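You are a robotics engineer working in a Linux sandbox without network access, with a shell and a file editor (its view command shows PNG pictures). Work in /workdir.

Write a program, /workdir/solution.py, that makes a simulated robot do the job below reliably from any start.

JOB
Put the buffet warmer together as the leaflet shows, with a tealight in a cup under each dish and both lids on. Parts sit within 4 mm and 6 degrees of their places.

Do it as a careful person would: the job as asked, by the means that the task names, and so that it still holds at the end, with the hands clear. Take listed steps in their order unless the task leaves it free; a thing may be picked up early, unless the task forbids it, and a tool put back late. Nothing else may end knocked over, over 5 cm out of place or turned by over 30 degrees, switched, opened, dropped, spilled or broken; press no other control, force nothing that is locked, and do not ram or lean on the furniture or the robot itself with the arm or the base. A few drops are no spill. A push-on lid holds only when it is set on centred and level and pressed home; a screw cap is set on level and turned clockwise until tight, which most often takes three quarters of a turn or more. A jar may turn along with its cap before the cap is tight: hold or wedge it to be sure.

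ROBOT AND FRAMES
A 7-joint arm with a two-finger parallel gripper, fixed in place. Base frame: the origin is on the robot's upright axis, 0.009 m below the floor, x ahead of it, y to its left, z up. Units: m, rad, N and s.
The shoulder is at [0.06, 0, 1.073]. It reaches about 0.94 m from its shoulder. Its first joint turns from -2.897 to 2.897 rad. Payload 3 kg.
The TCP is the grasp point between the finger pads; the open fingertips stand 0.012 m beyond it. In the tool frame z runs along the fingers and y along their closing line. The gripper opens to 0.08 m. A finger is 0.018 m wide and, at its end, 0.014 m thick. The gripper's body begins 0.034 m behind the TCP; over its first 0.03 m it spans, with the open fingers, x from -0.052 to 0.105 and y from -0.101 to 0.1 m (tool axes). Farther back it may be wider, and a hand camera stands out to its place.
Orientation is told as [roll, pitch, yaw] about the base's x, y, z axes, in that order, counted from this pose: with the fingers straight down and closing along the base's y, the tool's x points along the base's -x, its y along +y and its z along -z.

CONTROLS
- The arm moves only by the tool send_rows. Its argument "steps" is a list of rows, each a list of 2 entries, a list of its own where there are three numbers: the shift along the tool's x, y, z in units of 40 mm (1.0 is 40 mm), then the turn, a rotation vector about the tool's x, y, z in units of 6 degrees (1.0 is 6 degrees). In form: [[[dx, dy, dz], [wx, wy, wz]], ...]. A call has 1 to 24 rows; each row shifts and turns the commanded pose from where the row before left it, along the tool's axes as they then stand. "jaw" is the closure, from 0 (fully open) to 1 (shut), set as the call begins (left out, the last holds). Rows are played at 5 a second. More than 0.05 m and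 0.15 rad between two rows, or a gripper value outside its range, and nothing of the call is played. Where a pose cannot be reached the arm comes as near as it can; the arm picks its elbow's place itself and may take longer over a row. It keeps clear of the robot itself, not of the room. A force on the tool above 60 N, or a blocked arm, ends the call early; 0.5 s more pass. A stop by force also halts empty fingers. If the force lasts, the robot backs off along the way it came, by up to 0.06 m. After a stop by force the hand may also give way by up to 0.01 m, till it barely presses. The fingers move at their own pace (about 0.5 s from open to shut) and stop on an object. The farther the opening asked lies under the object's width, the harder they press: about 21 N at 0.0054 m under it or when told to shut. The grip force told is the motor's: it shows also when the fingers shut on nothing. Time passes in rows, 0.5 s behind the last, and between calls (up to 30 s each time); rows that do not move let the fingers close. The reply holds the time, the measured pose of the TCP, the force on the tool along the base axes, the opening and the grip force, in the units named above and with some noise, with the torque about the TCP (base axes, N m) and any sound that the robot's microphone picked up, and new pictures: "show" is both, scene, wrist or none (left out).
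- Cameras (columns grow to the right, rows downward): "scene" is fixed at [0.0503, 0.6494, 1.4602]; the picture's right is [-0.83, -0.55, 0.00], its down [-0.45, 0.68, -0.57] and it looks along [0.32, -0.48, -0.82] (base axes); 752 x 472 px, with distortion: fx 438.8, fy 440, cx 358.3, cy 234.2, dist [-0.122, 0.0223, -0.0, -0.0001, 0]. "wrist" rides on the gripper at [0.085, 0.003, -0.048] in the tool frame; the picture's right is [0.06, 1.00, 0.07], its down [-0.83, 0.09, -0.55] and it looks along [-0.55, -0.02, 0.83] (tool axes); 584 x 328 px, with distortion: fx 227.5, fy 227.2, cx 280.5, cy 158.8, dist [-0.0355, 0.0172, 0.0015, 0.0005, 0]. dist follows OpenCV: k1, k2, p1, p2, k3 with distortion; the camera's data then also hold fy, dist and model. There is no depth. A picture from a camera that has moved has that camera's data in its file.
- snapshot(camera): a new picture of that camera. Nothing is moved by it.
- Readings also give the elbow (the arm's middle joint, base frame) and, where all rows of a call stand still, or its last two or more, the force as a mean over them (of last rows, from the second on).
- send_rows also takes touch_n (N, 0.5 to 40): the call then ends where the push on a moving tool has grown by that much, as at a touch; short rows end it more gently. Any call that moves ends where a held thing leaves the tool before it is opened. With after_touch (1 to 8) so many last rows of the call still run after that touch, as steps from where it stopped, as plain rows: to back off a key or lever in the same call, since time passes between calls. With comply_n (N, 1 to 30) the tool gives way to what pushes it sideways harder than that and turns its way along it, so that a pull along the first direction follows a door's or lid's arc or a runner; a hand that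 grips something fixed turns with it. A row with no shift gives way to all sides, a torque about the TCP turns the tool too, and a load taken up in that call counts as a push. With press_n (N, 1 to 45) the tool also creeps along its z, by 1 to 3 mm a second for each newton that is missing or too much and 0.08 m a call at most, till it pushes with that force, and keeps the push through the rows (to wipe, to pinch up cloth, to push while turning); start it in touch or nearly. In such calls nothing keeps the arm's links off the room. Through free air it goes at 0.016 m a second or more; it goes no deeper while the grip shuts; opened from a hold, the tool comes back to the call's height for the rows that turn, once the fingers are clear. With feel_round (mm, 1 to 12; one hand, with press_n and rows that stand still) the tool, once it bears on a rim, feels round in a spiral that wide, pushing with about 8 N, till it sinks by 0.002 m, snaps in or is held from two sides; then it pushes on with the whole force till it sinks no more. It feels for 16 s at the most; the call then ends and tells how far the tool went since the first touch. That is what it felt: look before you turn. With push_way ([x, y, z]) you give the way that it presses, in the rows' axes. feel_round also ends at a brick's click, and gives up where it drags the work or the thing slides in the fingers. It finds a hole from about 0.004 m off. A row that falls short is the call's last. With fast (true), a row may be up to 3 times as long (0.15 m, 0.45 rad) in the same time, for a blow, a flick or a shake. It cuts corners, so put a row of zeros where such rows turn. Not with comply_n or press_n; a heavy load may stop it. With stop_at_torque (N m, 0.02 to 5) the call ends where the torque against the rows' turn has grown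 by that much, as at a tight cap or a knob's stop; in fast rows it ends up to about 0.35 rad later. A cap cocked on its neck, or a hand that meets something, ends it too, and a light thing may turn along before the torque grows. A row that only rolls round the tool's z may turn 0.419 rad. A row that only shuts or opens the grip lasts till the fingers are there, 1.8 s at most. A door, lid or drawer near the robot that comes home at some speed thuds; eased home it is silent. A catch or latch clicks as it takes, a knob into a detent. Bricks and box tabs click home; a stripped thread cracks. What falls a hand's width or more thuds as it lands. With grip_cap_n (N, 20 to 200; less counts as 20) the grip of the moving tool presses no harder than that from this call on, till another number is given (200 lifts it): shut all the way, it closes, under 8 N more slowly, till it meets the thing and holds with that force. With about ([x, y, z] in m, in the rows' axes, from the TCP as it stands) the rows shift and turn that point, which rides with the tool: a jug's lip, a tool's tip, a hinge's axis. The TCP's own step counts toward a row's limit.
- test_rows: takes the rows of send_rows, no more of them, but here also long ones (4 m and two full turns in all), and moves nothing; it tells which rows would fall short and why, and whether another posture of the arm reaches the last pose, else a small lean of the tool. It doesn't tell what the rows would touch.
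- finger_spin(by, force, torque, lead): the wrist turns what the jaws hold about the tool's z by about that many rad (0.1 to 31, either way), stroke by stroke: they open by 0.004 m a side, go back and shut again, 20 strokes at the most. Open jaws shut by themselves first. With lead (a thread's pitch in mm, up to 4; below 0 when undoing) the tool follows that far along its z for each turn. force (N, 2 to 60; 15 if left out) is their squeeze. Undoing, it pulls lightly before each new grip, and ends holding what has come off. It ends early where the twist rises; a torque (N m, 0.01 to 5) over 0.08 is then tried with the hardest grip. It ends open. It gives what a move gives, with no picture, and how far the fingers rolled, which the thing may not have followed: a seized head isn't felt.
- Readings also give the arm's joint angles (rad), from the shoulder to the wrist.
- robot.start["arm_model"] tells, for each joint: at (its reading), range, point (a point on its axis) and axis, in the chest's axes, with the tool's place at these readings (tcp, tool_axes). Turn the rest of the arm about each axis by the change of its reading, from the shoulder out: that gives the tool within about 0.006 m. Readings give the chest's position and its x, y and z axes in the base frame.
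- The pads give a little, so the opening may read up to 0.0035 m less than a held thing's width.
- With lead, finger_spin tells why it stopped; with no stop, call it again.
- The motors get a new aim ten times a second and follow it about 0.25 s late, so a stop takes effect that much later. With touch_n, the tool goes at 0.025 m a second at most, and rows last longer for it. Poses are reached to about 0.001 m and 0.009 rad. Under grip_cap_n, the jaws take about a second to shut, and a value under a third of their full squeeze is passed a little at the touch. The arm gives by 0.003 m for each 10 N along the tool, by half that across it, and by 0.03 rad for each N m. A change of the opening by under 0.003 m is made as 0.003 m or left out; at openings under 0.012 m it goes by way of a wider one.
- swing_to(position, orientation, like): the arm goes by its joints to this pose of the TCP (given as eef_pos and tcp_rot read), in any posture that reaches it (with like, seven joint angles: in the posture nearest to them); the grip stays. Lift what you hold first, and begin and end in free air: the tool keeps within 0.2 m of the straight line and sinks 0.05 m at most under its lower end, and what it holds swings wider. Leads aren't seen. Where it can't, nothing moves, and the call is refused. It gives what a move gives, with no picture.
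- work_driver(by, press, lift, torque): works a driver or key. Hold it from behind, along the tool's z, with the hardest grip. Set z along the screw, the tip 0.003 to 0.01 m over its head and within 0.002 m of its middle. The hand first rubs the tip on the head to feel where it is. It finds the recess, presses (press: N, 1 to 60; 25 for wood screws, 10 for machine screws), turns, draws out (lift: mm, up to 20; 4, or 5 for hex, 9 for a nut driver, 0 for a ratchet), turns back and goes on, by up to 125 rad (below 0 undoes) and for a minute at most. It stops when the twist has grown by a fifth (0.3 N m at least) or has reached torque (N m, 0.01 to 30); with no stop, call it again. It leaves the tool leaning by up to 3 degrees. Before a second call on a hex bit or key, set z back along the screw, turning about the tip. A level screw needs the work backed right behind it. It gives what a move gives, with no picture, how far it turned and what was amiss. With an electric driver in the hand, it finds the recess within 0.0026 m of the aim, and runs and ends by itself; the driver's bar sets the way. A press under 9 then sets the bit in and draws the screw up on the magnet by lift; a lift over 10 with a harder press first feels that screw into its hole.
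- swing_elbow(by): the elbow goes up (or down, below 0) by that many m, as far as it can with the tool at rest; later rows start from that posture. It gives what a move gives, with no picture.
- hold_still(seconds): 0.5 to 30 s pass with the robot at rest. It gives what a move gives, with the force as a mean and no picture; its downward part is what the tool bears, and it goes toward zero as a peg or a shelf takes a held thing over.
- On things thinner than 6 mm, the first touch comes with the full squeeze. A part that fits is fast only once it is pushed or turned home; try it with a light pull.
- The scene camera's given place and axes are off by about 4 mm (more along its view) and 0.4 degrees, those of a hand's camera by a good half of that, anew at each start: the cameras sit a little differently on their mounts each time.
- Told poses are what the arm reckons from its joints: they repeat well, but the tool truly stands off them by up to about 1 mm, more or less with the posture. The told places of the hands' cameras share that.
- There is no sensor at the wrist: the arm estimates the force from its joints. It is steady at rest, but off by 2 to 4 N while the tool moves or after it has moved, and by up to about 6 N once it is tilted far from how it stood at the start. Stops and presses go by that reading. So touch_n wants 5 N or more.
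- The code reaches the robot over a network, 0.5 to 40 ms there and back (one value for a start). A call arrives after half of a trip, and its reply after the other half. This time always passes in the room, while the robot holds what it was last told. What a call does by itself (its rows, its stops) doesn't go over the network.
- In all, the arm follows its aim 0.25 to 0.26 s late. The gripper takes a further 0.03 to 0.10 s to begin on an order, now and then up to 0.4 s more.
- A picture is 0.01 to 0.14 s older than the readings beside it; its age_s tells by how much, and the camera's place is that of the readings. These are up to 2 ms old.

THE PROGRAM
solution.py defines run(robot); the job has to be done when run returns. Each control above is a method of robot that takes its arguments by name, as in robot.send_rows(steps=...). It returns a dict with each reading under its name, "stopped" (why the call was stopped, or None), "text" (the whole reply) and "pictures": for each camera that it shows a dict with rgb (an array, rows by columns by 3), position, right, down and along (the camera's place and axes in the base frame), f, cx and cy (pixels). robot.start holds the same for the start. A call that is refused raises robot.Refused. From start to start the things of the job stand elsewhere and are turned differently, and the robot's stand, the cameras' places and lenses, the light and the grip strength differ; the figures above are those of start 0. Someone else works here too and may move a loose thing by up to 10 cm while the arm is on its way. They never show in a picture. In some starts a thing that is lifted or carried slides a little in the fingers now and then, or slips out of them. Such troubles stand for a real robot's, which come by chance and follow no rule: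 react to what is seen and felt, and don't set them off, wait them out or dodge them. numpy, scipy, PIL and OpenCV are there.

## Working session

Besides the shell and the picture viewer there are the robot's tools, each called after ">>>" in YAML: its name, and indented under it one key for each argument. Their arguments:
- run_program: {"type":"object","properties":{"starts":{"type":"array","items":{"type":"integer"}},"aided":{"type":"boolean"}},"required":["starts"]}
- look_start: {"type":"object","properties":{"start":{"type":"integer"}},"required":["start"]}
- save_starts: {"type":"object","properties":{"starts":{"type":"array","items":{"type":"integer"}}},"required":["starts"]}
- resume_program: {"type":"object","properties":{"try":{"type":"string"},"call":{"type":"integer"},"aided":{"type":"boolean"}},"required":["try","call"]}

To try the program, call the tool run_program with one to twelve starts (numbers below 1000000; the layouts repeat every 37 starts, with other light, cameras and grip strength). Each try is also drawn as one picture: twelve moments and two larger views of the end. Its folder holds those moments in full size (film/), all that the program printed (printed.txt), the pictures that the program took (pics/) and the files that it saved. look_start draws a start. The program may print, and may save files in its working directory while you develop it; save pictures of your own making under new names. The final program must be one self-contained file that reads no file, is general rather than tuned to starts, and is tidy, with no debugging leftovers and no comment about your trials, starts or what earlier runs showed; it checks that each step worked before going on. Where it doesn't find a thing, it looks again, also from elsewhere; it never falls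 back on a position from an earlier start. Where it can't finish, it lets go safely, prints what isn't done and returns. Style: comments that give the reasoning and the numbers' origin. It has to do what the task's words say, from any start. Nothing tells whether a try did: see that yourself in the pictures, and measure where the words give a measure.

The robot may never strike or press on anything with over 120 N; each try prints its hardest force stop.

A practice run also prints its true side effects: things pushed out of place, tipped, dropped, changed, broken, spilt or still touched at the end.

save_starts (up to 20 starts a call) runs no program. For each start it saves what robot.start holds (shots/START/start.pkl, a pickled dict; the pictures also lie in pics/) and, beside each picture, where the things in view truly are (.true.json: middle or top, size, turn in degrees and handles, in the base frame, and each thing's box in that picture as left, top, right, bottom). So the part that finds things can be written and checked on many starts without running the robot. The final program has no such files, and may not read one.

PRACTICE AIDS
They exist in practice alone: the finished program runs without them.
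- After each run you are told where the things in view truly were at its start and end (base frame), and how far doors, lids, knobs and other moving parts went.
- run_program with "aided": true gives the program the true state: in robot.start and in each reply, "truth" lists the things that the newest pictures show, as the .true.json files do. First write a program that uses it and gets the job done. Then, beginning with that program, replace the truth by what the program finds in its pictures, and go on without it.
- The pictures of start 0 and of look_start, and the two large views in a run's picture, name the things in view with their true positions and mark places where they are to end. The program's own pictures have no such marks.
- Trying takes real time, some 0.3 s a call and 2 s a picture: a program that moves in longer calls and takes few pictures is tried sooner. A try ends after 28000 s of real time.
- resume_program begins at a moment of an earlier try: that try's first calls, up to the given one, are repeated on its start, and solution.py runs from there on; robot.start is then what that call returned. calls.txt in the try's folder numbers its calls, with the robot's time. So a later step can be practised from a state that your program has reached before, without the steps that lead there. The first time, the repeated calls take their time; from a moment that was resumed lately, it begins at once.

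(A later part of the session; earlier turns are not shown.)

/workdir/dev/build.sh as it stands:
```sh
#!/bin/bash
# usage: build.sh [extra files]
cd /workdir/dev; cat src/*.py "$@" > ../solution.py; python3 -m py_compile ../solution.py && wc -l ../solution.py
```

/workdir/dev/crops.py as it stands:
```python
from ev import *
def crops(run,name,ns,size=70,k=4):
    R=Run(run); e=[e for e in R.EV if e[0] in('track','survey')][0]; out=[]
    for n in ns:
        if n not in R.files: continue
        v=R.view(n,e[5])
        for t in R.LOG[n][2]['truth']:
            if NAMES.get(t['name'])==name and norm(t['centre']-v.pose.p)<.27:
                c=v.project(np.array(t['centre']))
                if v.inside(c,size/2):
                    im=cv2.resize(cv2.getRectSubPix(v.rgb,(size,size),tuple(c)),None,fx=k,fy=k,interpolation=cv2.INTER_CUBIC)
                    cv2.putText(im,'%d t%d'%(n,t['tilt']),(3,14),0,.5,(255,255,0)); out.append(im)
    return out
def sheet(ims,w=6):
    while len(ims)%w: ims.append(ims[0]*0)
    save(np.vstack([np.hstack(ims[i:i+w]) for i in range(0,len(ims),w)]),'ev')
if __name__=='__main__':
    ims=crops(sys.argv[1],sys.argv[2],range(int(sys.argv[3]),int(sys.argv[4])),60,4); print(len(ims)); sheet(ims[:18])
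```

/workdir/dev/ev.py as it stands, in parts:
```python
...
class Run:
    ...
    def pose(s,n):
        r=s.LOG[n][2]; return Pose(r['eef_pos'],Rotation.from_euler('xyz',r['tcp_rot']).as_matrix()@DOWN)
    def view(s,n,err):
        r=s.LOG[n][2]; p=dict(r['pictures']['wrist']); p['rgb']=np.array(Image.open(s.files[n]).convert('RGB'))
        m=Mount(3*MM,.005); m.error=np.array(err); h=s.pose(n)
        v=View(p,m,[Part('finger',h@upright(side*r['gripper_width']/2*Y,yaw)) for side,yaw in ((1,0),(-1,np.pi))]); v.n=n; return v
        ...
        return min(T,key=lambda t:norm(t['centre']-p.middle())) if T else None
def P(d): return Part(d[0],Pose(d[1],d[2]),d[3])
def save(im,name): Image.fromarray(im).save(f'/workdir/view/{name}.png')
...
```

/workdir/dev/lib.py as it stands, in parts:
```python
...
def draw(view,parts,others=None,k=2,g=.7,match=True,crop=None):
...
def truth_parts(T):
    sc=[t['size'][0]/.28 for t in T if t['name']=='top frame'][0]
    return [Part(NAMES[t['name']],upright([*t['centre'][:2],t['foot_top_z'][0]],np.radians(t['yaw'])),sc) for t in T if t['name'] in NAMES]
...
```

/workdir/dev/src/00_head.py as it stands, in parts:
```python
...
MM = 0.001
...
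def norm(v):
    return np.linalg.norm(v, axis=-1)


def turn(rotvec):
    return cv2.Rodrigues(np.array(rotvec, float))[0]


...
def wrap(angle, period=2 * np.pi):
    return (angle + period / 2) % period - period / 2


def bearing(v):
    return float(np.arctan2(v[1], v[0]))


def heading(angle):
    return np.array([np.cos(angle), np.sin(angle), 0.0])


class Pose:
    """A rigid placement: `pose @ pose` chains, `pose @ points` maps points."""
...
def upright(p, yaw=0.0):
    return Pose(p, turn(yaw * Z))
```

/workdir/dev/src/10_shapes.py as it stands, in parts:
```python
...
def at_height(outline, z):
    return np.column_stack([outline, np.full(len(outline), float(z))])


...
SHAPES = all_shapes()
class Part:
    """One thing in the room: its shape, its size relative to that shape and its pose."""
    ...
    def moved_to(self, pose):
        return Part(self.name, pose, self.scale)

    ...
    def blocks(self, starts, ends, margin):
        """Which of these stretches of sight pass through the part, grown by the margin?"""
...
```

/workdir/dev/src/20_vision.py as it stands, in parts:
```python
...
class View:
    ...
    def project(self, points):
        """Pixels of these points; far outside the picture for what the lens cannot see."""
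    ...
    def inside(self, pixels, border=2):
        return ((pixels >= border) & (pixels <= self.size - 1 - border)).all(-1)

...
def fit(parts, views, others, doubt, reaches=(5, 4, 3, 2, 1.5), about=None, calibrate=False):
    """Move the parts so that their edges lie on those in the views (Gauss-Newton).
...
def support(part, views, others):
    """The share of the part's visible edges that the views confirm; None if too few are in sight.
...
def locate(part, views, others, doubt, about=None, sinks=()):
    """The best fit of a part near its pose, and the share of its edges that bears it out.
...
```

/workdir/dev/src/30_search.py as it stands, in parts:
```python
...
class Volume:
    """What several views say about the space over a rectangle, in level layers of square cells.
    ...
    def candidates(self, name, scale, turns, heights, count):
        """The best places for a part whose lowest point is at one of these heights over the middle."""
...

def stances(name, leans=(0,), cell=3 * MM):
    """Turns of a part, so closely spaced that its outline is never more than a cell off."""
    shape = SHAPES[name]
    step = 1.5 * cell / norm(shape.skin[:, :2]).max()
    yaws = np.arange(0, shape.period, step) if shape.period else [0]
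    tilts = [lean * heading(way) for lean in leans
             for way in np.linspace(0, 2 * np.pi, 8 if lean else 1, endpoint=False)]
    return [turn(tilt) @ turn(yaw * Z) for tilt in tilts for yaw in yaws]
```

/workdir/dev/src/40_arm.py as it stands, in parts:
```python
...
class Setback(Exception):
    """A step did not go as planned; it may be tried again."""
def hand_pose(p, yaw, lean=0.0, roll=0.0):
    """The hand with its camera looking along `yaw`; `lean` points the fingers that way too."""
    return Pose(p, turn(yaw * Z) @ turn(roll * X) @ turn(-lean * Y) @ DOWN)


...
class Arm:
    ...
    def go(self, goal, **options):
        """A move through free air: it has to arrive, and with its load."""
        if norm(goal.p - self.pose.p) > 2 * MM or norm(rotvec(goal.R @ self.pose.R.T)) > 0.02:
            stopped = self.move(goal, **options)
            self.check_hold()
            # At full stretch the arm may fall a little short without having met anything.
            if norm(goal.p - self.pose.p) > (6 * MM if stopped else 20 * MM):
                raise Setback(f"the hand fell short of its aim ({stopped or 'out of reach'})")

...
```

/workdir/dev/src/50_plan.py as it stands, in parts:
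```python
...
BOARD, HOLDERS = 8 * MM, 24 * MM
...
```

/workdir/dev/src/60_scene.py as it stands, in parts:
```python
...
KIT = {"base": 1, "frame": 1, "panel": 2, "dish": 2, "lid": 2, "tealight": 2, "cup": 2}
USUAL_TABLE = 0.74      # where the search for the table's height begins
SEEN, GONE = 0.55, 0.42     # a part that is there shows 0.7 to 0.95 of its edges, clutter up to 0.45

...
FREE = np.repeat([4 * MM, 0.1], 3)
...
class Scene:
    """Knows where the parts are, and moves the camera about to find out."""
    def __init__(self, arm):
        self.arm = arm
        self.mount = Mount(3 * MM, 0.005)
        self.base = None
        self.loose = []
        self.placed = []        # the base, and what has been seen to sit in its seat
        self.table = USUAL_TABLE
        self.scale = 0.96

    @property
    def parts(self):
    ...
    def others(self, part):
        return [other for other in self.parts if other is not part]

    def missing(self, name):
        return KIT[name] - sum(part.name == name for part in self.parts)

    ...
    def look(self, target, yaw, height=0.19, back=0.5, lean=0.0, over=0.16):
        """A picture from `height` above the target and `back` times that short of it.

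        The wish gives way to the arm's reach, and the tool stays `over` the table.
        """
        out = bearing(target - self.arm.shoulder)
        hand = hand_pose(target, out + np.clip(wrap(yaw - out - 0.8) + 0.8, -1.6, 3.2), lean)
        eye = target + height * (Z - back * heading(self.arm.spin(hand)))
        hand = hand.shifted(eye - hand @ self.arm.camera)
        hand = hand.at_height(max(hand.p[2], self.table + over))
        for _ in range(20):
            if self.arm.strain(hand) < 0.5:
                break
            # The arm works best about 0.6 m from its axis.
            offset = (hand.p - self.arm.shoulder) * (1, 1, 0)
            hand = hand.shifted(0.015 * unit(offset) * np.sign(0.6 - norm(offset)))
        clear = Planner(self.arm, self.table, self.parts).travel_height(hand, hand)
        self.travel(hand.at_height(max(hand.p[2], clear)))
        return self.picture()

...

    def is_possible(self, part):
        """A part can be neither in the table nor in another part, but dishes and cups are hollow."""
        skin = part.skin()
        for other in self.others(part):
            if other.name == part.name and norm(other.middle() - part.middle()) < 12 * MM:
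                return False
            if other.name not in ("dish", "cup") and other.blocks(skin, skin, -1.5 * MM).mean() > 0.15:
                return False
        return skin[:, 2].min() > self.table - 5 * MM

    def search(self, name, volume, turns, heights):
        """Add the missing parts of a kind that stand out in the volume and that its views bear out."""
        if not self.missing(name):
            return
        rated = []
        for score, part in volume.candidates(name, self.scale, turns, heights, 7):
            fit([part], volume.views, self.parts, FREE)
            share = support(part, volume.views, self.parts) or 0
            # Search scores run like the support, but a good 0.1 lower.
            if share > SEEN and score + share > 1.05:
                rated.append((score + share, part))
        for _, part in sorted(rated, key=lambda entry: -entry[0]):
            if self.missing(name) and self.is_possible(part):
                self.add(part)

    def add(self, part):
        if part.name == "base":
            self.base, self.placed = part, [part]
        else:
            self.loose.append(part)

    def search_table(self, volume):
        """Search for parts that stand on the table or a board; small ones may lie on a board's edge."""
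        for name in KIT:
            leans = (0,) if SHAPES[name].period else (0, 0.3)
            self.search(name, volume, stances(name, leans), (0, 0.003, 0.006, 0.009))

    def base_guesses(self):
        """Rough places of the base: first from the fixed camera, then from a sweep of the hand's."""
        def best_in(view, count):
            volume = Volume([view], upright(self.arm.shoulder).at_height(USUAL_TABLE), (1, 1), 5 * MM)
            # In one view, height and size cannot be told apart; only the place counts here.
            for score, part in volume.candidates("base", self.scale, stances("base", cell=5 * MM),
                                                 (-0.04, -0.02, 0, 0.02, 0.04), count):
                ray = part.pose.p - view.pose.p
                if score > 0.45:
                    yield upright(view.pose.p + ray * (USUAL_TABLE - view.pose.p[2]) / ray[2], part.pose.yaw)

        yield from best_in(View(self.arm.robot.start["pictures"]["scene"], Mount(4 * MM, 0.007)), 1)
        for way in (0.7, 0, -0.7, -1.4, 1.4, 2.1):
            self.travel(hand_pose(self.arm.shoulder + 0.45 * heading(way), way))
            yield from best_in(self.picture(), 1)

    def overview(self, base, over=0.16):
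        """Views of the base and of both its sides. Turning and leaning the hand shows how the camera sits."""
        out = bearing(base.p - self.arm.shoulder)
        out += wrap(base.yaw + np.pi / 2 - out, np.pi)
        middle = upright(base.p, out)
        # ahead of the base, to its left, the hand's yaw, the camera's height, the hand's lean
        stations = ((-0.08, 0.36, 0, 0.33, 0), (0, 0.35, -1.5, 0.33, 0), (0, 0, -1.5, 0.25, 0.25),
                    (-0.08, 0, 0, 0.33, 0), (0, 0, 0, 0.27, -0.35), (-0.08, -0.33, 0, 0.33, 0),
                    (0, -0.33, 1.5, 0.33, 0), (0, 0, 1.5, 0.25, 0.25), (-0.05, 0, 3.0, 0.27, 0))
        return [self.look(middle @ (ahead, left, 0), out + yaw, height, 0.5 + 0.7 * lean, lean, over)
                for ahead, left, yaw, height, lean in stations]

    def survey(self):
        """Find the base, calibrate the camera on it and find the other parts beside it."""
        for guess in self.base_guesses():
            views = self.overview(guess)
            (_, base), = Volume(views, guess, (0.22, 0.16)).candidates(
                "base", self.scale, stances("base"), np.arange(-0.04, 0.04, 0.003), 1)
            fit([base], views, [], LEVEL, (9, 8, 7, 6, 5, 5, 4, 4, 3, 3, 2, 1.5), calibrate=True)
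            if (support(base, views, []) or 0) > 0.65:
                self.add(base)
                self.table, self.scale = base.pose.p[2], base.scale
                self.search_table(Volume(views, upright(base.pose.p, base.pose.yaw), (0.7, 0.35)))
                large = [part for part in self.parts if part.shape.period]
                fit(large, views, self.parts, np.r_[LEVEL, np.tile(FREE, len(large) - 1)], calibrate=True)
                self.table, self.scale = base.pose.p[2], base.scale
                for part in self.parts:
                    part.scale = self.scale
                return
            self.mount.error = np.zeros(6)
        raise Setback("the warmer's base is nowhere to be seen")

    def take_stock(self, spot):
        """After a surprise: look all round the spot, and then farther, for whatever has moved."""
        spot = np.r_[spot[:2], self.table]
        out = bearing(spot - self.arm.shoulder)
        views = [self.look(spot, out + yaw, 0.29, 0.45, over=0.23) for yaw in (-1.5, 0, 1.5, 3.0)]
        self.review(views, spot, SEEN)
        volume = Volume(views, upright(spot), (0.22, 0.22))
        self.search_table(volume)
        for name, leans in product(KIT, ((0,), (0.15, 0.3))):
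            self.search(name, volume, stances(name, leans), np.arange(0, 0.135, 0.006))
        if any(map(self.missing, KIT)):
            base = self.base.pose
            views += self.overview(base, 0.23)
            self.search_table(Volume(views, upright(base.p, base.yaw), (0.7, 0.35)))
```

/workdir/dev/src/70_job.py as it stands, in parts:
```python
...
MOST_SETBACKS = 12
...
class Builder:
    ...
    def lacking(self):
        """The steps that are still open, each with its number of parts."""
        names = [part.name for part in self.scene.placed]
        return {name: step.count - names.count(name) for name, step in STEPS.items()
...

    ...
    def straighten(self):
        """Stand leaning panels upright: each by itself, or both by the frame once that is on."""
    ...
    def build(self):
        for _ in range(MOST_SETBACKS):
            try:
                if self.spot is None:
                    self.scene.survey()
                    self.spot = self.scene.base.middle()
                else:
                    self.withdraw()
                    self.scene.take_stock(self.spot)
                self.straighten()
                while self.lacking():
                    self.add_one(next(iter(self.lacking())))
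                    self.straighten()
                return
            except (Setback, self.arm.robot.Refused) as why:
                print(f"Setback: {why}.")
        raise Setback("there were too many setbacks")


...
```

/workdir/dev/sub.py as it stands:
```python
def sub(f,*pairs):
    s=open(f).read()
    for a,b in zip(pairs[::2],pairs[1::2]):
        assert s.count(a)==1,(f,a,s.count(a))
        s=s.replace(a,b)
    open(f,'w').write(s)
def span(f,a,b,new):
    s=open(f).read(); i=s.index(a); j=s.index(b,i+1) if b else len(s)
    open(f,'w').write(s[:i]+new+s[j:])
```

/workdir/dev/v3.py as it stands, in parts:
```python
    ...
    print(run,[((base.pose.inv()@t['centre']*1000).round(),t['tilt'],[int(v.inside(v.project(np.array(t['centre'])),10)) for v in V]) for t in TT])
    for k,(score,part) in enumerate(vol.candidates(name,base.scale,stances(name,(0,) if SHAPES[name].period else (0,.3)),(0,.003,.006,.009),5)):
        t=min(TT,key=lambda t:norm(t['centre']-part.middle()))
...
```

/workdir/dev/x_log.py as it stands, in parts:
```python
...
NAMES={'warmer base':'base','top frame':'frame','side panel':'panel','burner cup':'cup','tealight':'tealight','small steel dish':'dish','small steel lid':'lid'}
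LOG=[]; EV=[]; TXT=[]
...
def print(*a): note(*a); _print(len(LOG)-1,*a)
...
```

View /workdir/view/ev.png

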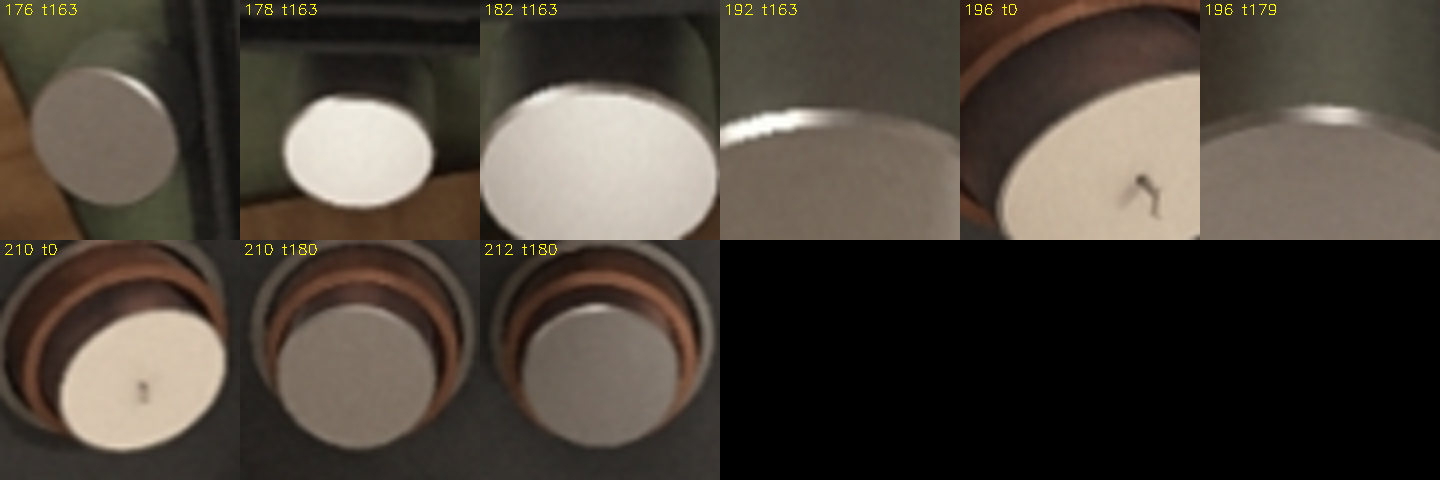

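```bash
cd /workdir/dev; python3 - <<'E'
from sub import *
f='src/60_scene.py'
span(f,'    def is_possible(self, part):','    def add(self, part):','''    def is_possible(self, part):
        """A part can be neither in the table nor in another part; only a tealight goes into a cup."""
        skin, middle = part.skin(), part.middle()[None]
        for other in self.others(part):
            if other.name == part.name and norm(other.middle() - middle) < 12 * MM:
                return False
            if (part.name, other.name) != ("tealight", "cup") and other.blocks(middle, middle, MM):
                return False
            if other.name not in ("dish", "cup") and other.blocks(skin, skin, -1.5 * MM).mean() > 0.15:
                return False
        return skin[:, 2].min() > self.table - 5 * MM

    def rate(self, guess, views):
        """The part that a guess leads to, and its support; 0 if there can be no such part."""
        part = guess.moved_to(guess.pose)
        fit([part], views, self.parts, FREE)
        if (support(part, views, self.parts) or 0) < GONE or not self.is_possible(part):
            return part, 0
        part.pose, share = locate(part, views, self.parts, FREE)
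        return part, share if share and self.is_possible(part) else 0

    def search(self, name, volume, turns, heights):
        """Add the missing parts of a kind that stand out in the volume and that its views bear out."""
        guesses = volume.candidates(name, self.scale, turns, heights, 12) if self.missing(name) else []
        # Each find changes what hides the other guesses and what they are seen against.
        for _ in range(self.missing(name)):
            rated = [(score, *self.rate(guess, volume.views)) for score, guess in guesses]
            finds = [(score + share, part) for score, part, share in rated if share > FOUND and score + share > 1.1]
            if not finds:
                return
            self.add(max(finds, key=lambda find: find[0])[1])

''')
span(f,'    def search_table(self, volume):','    def base_guesses','''    def search_table(self, volume):
        """Search for parts that stand on the table, on a board, or aslant over a board's edge."""
        for name in KIT:
            self.search(name, volume, stances(name), (0, 0.003, 0.006, 0.009))

''')
span(f,'    def overview(self, base','    def survey','''    def overview(self, base, over=0.16):
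        """Views of the base and of both its sides. Turning and leaning the hand shows how the camera sits."""
        out = bearing(base.p - self.arm.shoulder)
        out += wrap(base.yaw + np.pi / 2 - out, np.pi)
        middle = upright(base.p, out)
        # ahead of the base, to its left, the hand's yaw, the camera's height, the hand's lean
        stations = ((-0.15, 0.36, 3.0, 0.3, 0), (-0.08, 0.36, 0, 0.33, 0), (0, 0.35, -1.5, 0.33, 0),
                    (0, 0, -1.5, 0.25, 0.25), (-0.08, 0, 0, 0.33, 0), (0, 0, 0, 0.27, -0.35),
                    (-0.08, -0.33, 0, 0.33, 0), (0, -0.33, 1.5, 0.33, 0), (-0.1, -0.3, 3.0, 0.3, 0),
                    (-0.05, 0, 3.0, 0.27, 0), (0, 0, 1.5, 0.25, 0.25))
        return [self.look(middle @ (ahead, left, 0), out + yaw, height, 0.5 + 0.7 * lean, lean, over)
                for ahead, left, yaw, height, lean in stations]

''')
sub(f,"SEEN, GONE = 0.55, 0.42     # a part that is there shows 0.7 to 0.95 of its edges, clutter up to 0.45",
"""
# A part that is there shows 0.7 to 0.95 of its edges. Clutter bears out about 0.4 at a given
# place, and up to 0.6 at the best place of a whole search.
FOUND, SEEN, GONE = 0.63, 0.55, 0.42""",
"""        self.search_table(volume)
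        for name, leans in product(KIT, ((0,), (0.15, 0.3))):
            self.search(name, volume, stances(name, leans), np.arange(0, 0.135, 0.006))
""","""        for name in KIT:
            self.search(name, volume, stances(name), np.arange(0, 0.135, 0.003))
""",
'stances("base", cell=5 * MM)','stances("base", 5 * MM)',
"""        out = bearing(target - self.arm.shoulder)
        hand = hand_pose(target, out + np.clip(wrap(yaw - out - 0.8) + 0.8, -1.6, 3.2), lean)
""","""        out = bearing(target - self.arm.shoulder)
        hand = hand_pose(target, out + np.clip(wrap(yaw - out - 0.8) + 0.8 + self.slant, -1.6, 3.2), lean)
""",
"        self.scale = 0.96\n","        self.scale = 0.96\n        self.slant = 0.0        # added to the yaw of every look, so that a second try sees other sides\n")
f='src/30_search.py'
span(f,'def stances(','','''def stances(name, cell=3 * MM):
    """Turns of a standing part, so closely spaced that its outline is never more than a cell off."""
    shape = SHAPES[name]
    radius = norm(shape.skin[:, :2]).max()
    yaws = np.arange(0, shape.period, 1.5 * cell / radius) if shape.period else [0]
    # With one side up on a board, a part leans by about that board's thickness in its own width.
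    ways = np.radians(np.arange(0, 360, 60)) if name in ("cup", "tealight", "dish", "lid") else []
    tilts = [np.zeros(3)] + [0.8 * BOARD / radius * heading(way) for way in ways]
    return [turn(tilt) @ turn(yaw * Z) for tilt in tilts for yaw in yaws]

''')
f='src/70_job.py'
sub(f,"""        for _ in range(MOST_SETBACKS):
            try:
""","""        for attempt in range(MOST_SETBACKS):
            # Steps of the golden angle never repeat a view.
            self.scene.slant = 0.6 * np.sin(2.4 * attempt)
            try:
""","""                self.straighten()
                while self.lacking():""","""                # What has not been found cannot be kept clear of. Low parts may turn up later.
                for name in filter(self.scene.missing, KIT if attempt < 2 else ["panel"]):
                    raise Setback(f"a {name} has not been found")
                self.straighten()
                while self.lacking():""")
sub('src/40_arm.py','''raise Setback(f"the hand fell short of its aim ({stopped or 'out of reach'})")''','''raise Setback("the hand met something" if stopped else "the hand's aim is out of reach")''')
E
cat > t9.py <<'E'
# search quality on recorded surveys: per kind, the finds and the strongest false one once all true ones are hidden from the list
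from ev import *
import time
for run in sys.argv[1:]:
    R=Run(run)
    e=[e for e in R.EV if e[0] in('track','survey')][0]
    ns=sorted(R.files)[1:10 if run<'014' else 12]
    T=list({tuple(t['centre']):t for n in ns for t in R.LOG[n][2]['truth']}.values())
    O=[P(d) for d in e[4]]+[P(e[2])]
    V=[R.view(n,e[5]) for n in ns]
    base=[p for p in O if p.name=='base'][0]
    vol=Volume(V,upright(base.pose.p,base.pose.yaw),(0.7,0.35))
    out=[]; Sc=Scene(None); Sc.add(base); Sc.table=base.pose.p[2]; Sc.scale=base.scale
    t0=time.time()
    for name in list(KIT)[1:]:
        seen=[]; sc={}
        def rate(g,v):
            r=Scene.rate(Sc,g,v); seen.append((sc[id(g)],*r)); return r
        def cand(*a):
            r=Volume.candidates(vol,*a); sc.update({id(g):s for s,g in r}); return r
        Sc.rate=rate; vol.candidates=cand
        Sc.search(name,vol,stances(name),(0,.003,.006,.009))
        dist=lambda p:min(norm(t['centre']-p.middle()) for t in T if NAMES.get(t['name'])==name)
        bad=max([(0,0)]+[(sh,s) for s,p,sh in seen if dist(p)>.012])
        out.append(name[0]+' '+' '.join('%d/%d'%(s*100,sh*100)+('!%d'%(dist(p)*1000) if dist(p)>.003 else '') for s,p,sh in seen if p in Sc.loose)+(' MISS' if Sc.missing(name) else '')+(' (%d/%d)'%(bad[1]*100,bad[0]*100) if bad[0]>.5 else ''))
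    print(run[9:],' | '.join(out),'%.0fs'%(time.time()-t0),flush=True)
E
(python3 t9.py $(cd ../runs; ls -d 013_* | head -10) > /tmp/a.txt 2>&1 &
python3 t9.py $(cd ../runs; ls -d 013_* | tail -2; ls -d 012_* 011_*) > /tmp/b.txt 2>&1; wait); cat /tmp/a.txt /tmp/b.txt
```

```text
38 f 82/95 | p 55/83 50/84 | d 74/87 74/80 (28/50) | l 72/92 74/87 | t 86/92 73/93 (44/58) | c 68/85 60/87 (30/51) 30s
40 f 84/88 | p 55/85 48/78 | d 71/72 56/88 | l 76/83 59/82 | t 76/86 75/84 | c 72/73 64/67 23s
43 f 89/93 | p 55/88 45/85 | d 69/79 60/81 (22/52) | l 88/91 74/92 (39/51) | t 83/87 61/88 (28/53) | c 80/81 62/83 45s
44 f 86/93 | p 57/88 58/90 | d 75/82 65/77 | l 99/87 92/87 | t 83/91 81/85 | c 69/69 64/68 25s
46 f 85/93 | p 52/86 46/87 | d 66/81 55/87 (22/51) | l 77/89 72/92 (43/50) | t 84/92 82/89 (24/54) | c 76/88 69/88 (28/59) 46s
48 f 85/94 | p 45/88 47/88 | d 69/86 33/87 | l 93/87 82/91 | t 84/89 80/89 | c 71/93 67/90 22s
49 f 82/91 | p 51/82 45/80 | d 72/79 58/75 | l 74/93 47/91 | t 92/91 66/86 | c 63/84 61/86 28s
50 f 90/91 | p 52/85 54/80 | d 76/80 72/87 (25/50) | l 95/90 95/87 | t 74/90 72/86 (32/53) | c 58/82 57/70 36s
51 f 82/84 | p 53/88 46/86 (38/50) | d 59/87 60/79 | l 90/87 93/84 | t 80/84 71/92 | c 58/83 61/76 (32/62) 32s
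52 f 84/94 | p 58/93 48/93 | d 70/88 71/78 | l 93/90 86/91 | t 79/88 60/93 | c 69/80 67/78 20s
55 f 79/94 | p 57/88 47/90 | d 76/85 65/80 | l 98/89 78/89 | t 70/90 65/85 (36/53) | c 64/72 49/82 20s
56 f 78/92 | p 55/74 51/80 | d 77/79 63/77 (25/52) | l 89/91 89/87 | t 64/89 52/88 | c 71/72 MISS (27/51) 40s
0 f 89/94 | p 56/75 49/83 | d 74/76 66/85 | l 82/86 68/92 | t 92/91 79/92 | c 72/84 64/82 21s
9 f 88/93 | p 52/83 46/85 | d 66/78 59/82 | l 75/94 72/92 | t 91/89 78/83 | c 70/87 71/85 21s
10 f 82/92 | p 55/88 49/86 (34/51) | d 77/81 72/82!3 | l 95/84 88/85 | t 74/88 61/85 | c 66/78 56/80!3 (28/65) 24s
16 f 89/95 | p 57/83 51/91 | d 71/80 64/84 | l 85/88 80/91 | t 88/90 33/94 | c 70/82 64/80 (33/54) 38s
17 f 86/94 | p 54/82 51/86 | d 80/77 68/80 | l 77/89 58/91 | t 85/92 60/88 | c 74/78 63/76 (27/55) 24s
19 f 80/95 | p 55/74 46/82 | d 77/84 62/83 | l 96/92 89/89 | t 55/88 54/89 (30/53) | c 64/80 MISS (29/54) 29s
2 f 80/96 | p 52/84 52/89 (41/61) | d 73/83 67/90 (22/85) | l 68/89 42/88 | t 65/89 61/92 | c 59/86 62/83 (26/51) 26s
4 f 86/94 | p 54/88 41/85 | d 76/81 64/86 | l 89/84 78/91 | t 94/91 89/87 | c 69/79 64/81 22s
5 f 87/94 | p 58/87 53/86 | d 71/82 73/79 | l 84/92 74/92 | t 70/85 57/87 | c 66/86 61/81 (31/77) 26s
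8 f 87/95 | p 55/85 48/90 | d 75/88 77/82 | l 92/88 87/90 | t 73/86 64/86 (37/51) | c 60/89 60/87 (27/50) 25s
```

```bash
cd /workdir/dev; sed -i 's/stances(name,(0,) if SHAPES\[name\].period else (0,.3))/stances(name)/' v3.py; python3 v3.py cup 013_start56 012_start19; python3 - <<'E'
from ev import *
ims=[]
for run,which in (('013_start56',1),('013_start44',0)):
    R=Run(run); e=R.EV[0]; ns=sorted(R.files)[1:10]; V=[R.view(n,e[5]) for n in ns]; O=[P(d) for d in e[4]]
    p=[q for q in O if q.name=='cup'][which]; print(np.degrees(p.pose.tilt))
    ims+=[draw(v,[p],O,k=5,crop=(280,280)) for v in V if v.inside(v.project(p.middle()),10)][:6]
from crops import sheet
sheet(ims)
E
```

```text
013_start56 [(array([-198.,  151.,   12.]), 16, [0, 1, 1, 1, 0, 1, 1, 0, 1]), (array([-366.,  131.,   13.]), 19, [0, 1, 1, 0, 0, 1, 1, 0, 1])]
  0.72 0.75 0 [-198.  151.   12.] [0.4 0.4 0.4] yaw 5 tilt 15.9
  0.58 0.55 0 [53.  1.  5.] [-15.7 292.2  -7.3] yaw 10 tilt 1.1
  0.55 0.56 0 [-52.  -0.   5.] [ 44.3 205.8  -7.5] yaw 11 tilt 2.3
  0.48 0.55 1 [-365.  131.    8.] [-0.6  1.2 -4.9] yaw -3 tilt 6.6
  0.37 0.41 1 [-371.  -38.    8.] [142.9  90.7  -5.3] yaw 2 tilt 19.9
012_start19 [(array([-197.,  151.,   11.]), 16, [0, 1, 1, 1, 0, 1, 1, 0, 1]), (array([-366.,  131.,   12.]), 19, [0, 1, 1, 1, 0, 1, 1, 0, 1])]
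  0.65 0.79 0 [-198.  151.   12.] [0.6 0.1 0.3] yaw 4 tilt 15.3
  0.57 0.58 0 [52. -1.  4.] [-13.  291.9  -8.2] yaw -13 tilt 3.4
  0.57 0.64 0 [-52.   2.   6.] [ 43.  203.8  -6.2] yaw -14 tilt 5.6
  0.48 0.53 1 [-364.  131.    7.] [-0.8  0.9 -5. ] yaw -1 tilt 4.6
  0.41 0.33 1 [-376.   58.   15.] [66.1 32.4  2.8] yaw 1 tilt 20.0
1.1873253246427495
3.0719900098409068Traceback (most recent call last):
  File "<stdin>", line 8, in <module>
  File "/workdir/dev/crops.py", line 16, in sheet
    save(np.vstack([np.hstack(ims[i:i+w]) for i in range(0,len(ims),w)]),'ev')
                    ~~~~~~~~~^^^^^^^^^^^^
    return _nx.concatenate(arrs, 1, dtype=dtype, casting=casting)
           ~~~~~~~~~~~~~~~^^^^^^^^^^^^^^^^^^^^^^^^^^^^^^^^^^^^^^^
ValueError: all the input array dimensions except for the concatenation axis must match exactly, but along dimension 0, the array at index 0 has size 1640 and the array at index 1 has size 280
```

View /workdir/view/ev.png

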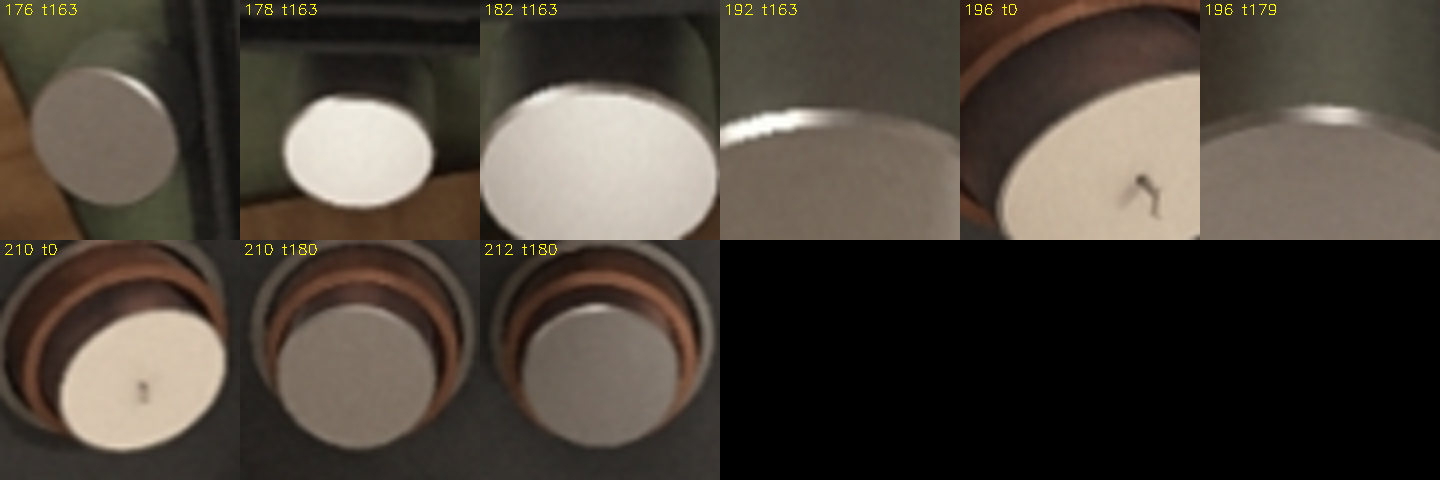

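```bash
cd /workdir/dev; python3 - <<'E'
from sub import *
f='src/30_search.py'
span(f,'def stances(','','''def stances(name, leans=(0,), cell=3 * MM):
    """Turns of a part that leans by these angles, so closely spaced that its outline is about a cell off at most."""
    shape = SHAPES[name]
    step = 1.5 * cell / norm(shape.skin[:, :2]).max()
    yaws = np.arange(0, shape.period, step) if shape.period else [0]
    tilts = []
    for lean in leans:
        ways = min(1 + int(2 * np.pi * np.sin(lean) / step), 6 if shape.period else 36)
        tilts += [lean * heading(way) for way in np.linspace(0, 2 * np.pi, ways, endpoint=False)]
    return [turn(tilt) @ turn(yaw * Z) for tilt in tilts for yaw in yaws]

''')
f='src/60_scene.py'
sub(f,'stances("base", 5 * MM)','stances("base", cell=5 * MM)',
"""            self.search(name, volume, stances(name), (0, 0.003, 0.006, 0.009))
""","""            for leans in LEANS[name]:
                self.search(name, volume, stances(name, leans), (0, 0.003, 0.006, 0.009))
""",
"""        for name in KIT:
            self.search(name, volume, stances(name), np.arange(0, 0.135, 0.003))
""","""        self.search_table(volume)
        for name, leans in product(KIT, ((0,), (0.15, 0.3))):
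            self.search(name, volume, stances(name, leans), np.arange(0, 0.135, 0.006))
""",
"""# place, and up to 0.6 at the best place of a whole search.
FOUND, SEEN, GONE = 0.63, 0.55, 0.42""","SEEN, GONE = 0.55, 0.42","Clutter bears out about 0.4 at a given","Clutter bears out about 0.4.",
"share > FOUND and score + share > 1.1]","share > SEEN and score + share > 1.12]",
"USUAL_TABLE = 0.74 ","""# How they may lean (rad): with one side up on a board, by about its thickness in their own radius.
LEANS = {"base": [(0,)], "frame": [(0,), (0.05,)], "panel": [(0,), (0.07,)], "dish": [(0,), (0.11,)],
         "lid": [(0,), (0.11,)], "tealight": [(0, 0.2, 0.4)], "cup": [(0, 0.17, 0.33)]}
USUAL_TABLE = 0.74 """)
sub('t9.py',"        Sc.search(name,vol,stances(name),","        for leans in LEANS[name]: Sc.search(name,vol,stances(name,leans),")
sub('ev.py',"def P(d)","if os.path.exists('/workdir/view/ev.png'): os.remove('/workdir/view/ev.png')\ndef P(d)")
E
python3 t9.py 013_start56 013_start43 012_start19; ./build.sh x_log.py
```

```text
56 f 78/92 | p 55/74 51/80 | d 77/79 63/77 | l 89/91 89/87 | t 64/89 56/87 | c 69/73 MISS (27/51) 36s
43 f 89/93 | p 55/88 45/85 | d 69/79 62/82 (19/54) | l 88/91 74/92 (39/50) | t 83/87 61/88 (28/53) | c 80/81 62/83 (26/54) 49s
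19 f 80/95 | p 55/74 46/82 | d 77/84 62/83 | l 96/92 89/89 | t 65/89 54/89 (30/53) | c 63/79 49/88 23s
1631 ../solution.py
```

```bash
cd /workdir/dev; python3 - <<'E'
from ev import *
from crops import sheet
ims=[]
for run,which in (('013_start56',1),('013_start44',0)):
    R=Run(run); e=R.EV[0]; ns=sorted(R.files)[1:10]; V=[R.view(n,e[5]) for n in ns]; O=[P(d) for d in e[4]]; base=P(e[2])
    p=[q for q in O if q.name=='cup'][which]
    if which:
        T=list({tuple(t['centre']):t for n in ns for t in R.LOG[n][2]['truth']}.values())
        t=[t for t in T if t['name']=='burner cup' and t['tilt']==19][0]
        O=[q for q in O if q.name!='cup']; res=[]
        for Rr in stances('cup',(.33,)):
            p=Part('cup',Pose(t['centre']-Rr@Z*.007,Rr),base.scale); fit([p],V,O,FREE); res.append((support(p,V,O),p))
        print([round(r[0],2) for r in res]); p=max(res,key=lambda r:r[0])[1]; print(np.degrees(p.pose.tilt),p.middle()-t['centre'],p.skin()[:,2].min()-base.pose.p[2])
        vol=Volume(V,upright(p.middle()).at_height(base.pose.p[2]),(.06,.06))
        print([(round(float(vol.candidates('cup',base.scale,[Rr],(0,.003,.006),1)[0][0]),2)) for Rr in [p.pose.R]+stances('cup',(0,.33))])
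    ims+=[i for i in [draw(v,[p],O,k=5,crop=(280,280)) for v in V if v.inside(v.project(p.middle()),10)] if i.shape[0]==280][:6]
sheet(ims)
E
```

```text
[0.83, 0.85, 0.85, 0.66, 0.51, 0.5, 0.51, 0.54, 0.54, 0.54, 0.76]
19.56226940220933 [0.0002 0.0004 0.0009] -4.381789821317206e-05
[0.52, 0.49, 0.43, 0.52, 0.46, 0.38, 0.37, 0.41, 0.42, 0.42, 0.4, 0.37, 0.38]
```

View /workdir/view/ev.png

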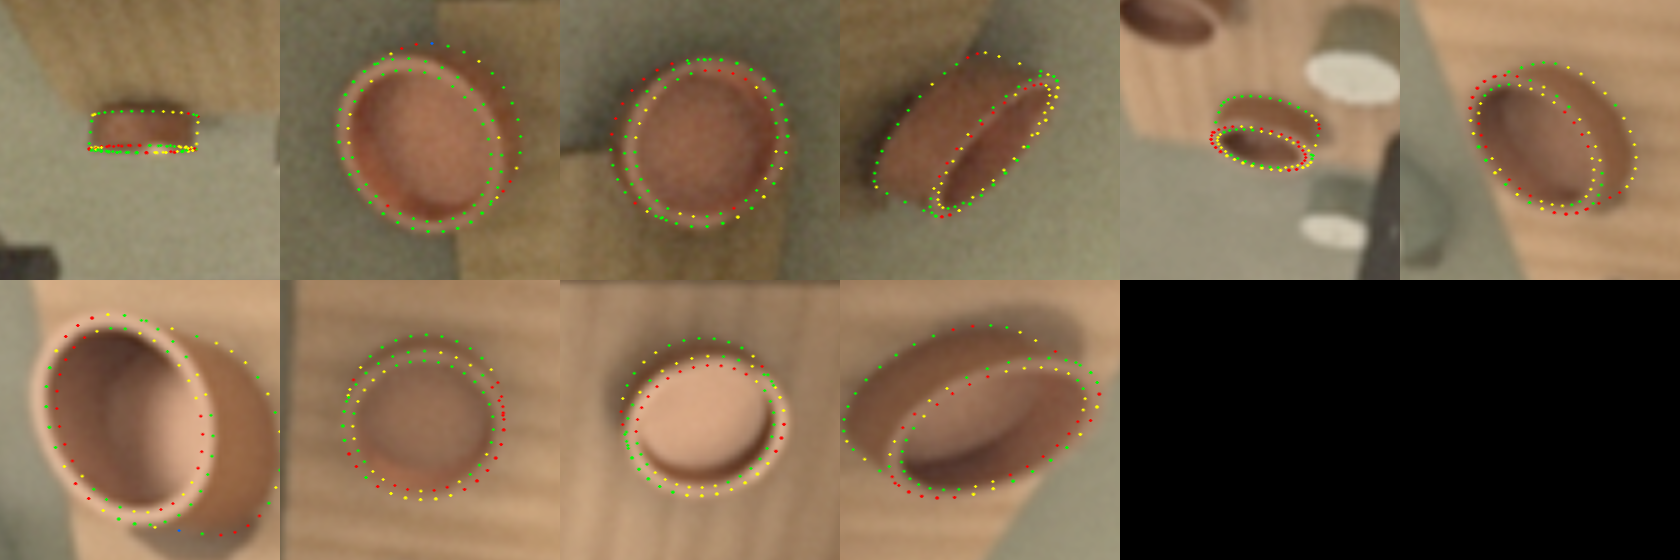

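```bash
cd /workdir/dev; python3 - <<'E'
from sub import *
f='src/30_search.py'
span(f,'def stances(','','''def stances(name, lean=0.0, cell=3 * MM):
    """Turns of a part that leans by this angle, so closely spaced that its outline is about a cell off at most."""
    shape = SHAPES[name]
    step = 1.5 * cell / norm(shape.skin[:, :2]).max()
    yaws = np.arange(0, shape.period, step) if shape.period else [0]
    ways = min(1 + int(2 * np.pi * np.sin(lean) / step), 6 if shape.period else 36)
    return [turn(lean * heading(2 * np.pi * k / ways)) @ turn(yaw * Z) for k in range(ways) for yaw in yaws]

''')
f='src/60_scene.py'
span(f,'    def rate(self','    def add(self, part):','''    def refine(self, part, views):
        """Fit a guess to the views. Returns whether it is worth keeping."""
        fit([part], views, self.parts, FREE)
        if (support(part, views, self.parts) or 0) < GONE or not self.is_possible(part):
            return False
        part.pose, _ = locate(part, views, self.parts, FREE)
        return True

    def search(self, name, volume, leans, heights):
        """Add the missing parts of a kind that stand out in the volume and that its views bear out.

        A plain match is taken at once, a poorer one only after all the leans have been tried.
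        """
        guesses = []
        for lean in leans:
            if self.missing(name):
                new = volume.candidates(name, self.scale, stances(name, lean), heights, 10)
                guesses += [(score, part) for score, part in new if self.refine(part, volume.views)]
            # Each find changes what hides the other guesses and what they are seen against.
            for _ in range(self.missing(name)):
                rated = [(score, support(part, volume.views, self.parts) or 0, part)
                         for score, part in guesses if part not in self.parts and self.is_possible(part)]
                score, share, part = max(rated, key=lambda entry: sum(entry[:2]), default=(0, 0, None))
                # Clutter may do well by one of the two measures, but not by both.
                if share > (SEEN if lean == leans[-1] else PLAINLY) and score + share > 1.12:
                    self.add(part)

''')
span(f,'LEANS = {','USUAL_TABLE','''LEANS = {"base": (0,), "frame": (0, 0.05), "panel": (0, 0.07), "dish": (0, 0.11), "lid": (0, 0.11),
         "tealight": (0, 0.2, 0.4), "cup": (0, 0.17, 0.33)}
''')
sub(f,"""            for leans in LEANS[name]:
                self.search(name, volume, stances(name, leans), (0, 0.003, 0.006, 0.009))
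""","""            self.search(name, volume, LEANS[name], (0, 0.003, 0.006, 0.009))
""","""        for name, leans in product(KIT, ((0,), (0.15, 0.3))):
            self.search(name, volume, stances(name, leans), np.arange(0, 0.135, 0.006))
""","""        for name in KIT:
            self.search(name, volume, (0, 0.15, 0.3), np.arange(0, 0.135, 0.006))
""","SEEN, GONE = 0.55, 0.42","PLAINLY, SEEN, GONE = 0.74, 0.55, 0.42")
span('t9.py','        seen=[]; sc={}','    print(run','''        Sc.search(name,vol,LEANS[name],(0,.003,.006,.009))
    for name in list(KIT)[1:]:
        dist=lambda p:min(norm(t['centre']-p.middle()) for t in T if NAMES.get(t['name'])==name)
        out.append(name[0]+' '+' '.join('%d/%.1f'%(support(p,V,Sc.parts)*100,dist(p)*1000) for p in Sc.loose if p.name==name)+(' MISS' if Sc.missing(name) else ''))
''')
E
python3 t9.py 013_start56 013_start44 013_start40 012_start10;  python3 - <<'E'
from ev import *
for run in ('013_start44','013_start40','013_start55'):
    R=Run(run); e=R.EV[0]; ns=sorted(R.files)[1:10]; V=[R.view(n,e[5]) for n in ns]; O=[P(d) for d in e[4]]; base=P(e[2])
    T=list({tuple(t['centre']):t for n in ns for t in R.LOG[n][2]['truth']}.values())
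    print(run,base.scale,[t['size'] for t in T if t['name'] in('top frame','burner cup')])
    O=[q for q in O if q.name!='cup']
    for p in truth_parts(T):
        if p.name=='cup':
            a=p.middle(); s0=support(p,V,O); fit([p],V,O,FREE,(2,1.5)); s1=support(p,V,O); d1=(p.middle()-a)*1000; fit([p],V,O,FREE); print('  %.2f %.2f'%(s0,s1),d1.round(1),'%.2f'%support(p,V,O),((p.middle()-a)*1000).round(1))
E
```

```text
56 f 92/0.7 | p 83/0.4 80/1.0 | d 79/0.7 77/0.7 | l 91/0.5 87/0.6 | t 89/0.7 88/0.5 | c 73/0.7 84/1.2 34s
44 f 93/0.9 | p 92/1.7 90/2.1 | d 82/1.6 77/1.9 | l 87/1.7 87/1.2 | t 90/1.8 85/1.8 | c 69/2.1 68/1.9 22s
40 f 88/0.6 | p 88/0.7 77/1.6 | d 72/0.4 88/0.5 | l 83/0.6 82/1.0 | t 86/0.3 84/1.0 | c 73/0.8 67/0.9 24s
10 f 92/2.3 | p 91/2.5 86/2.5 | d 81/2.7 82/3.3 | l 84/2.5 85/2.6 | t 88/2.4 85/2.6 | c 77/2.7 79/3.1 14s
013_start44 0.9375224135333526 [[0.262, 0.131, 0.028], [0.045, 0.045, 0.015], [0.045, 0.045, 0.015]]
  0.54 0.67 [0.4 0.9 0.9] 0.68 [0.4 1.8 0.7]
  0.53 0.64 [0.5 0.9 0.6] 0.70 [0.3 1.8 1. ]
013_start40 0.995810231429674 [[0.279, 0.14, 0.03], [0.048, 0.048, 0.016], [0.048, 0.048, 0.016]]
  0.69 0.74 [0.5 0.5 0.4] 0.75 [0.5 0.6 0.4]
  0.62 0.69 [-0.2  0.5  0.8] 0.67 [-0.2  0.5  1.2]
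013_start55 0.9613887918992374 [[0.269, 0.135, 0.029], [0.046, 0.046, 0.015], [0.046, 0.046, 0.015]]
  0.78 0.81 [-0.1 -0.2  0.9] 0.83 [ 0.  -0.3  1.4]
  0.68 0.73 [0.1 0.1 0.9] 0.72 [0.1 0.1 0.9]
```

```bash
cd /workdir/dev; ./build.sh x_log.py
```

```text
1634 ../solution.py
```

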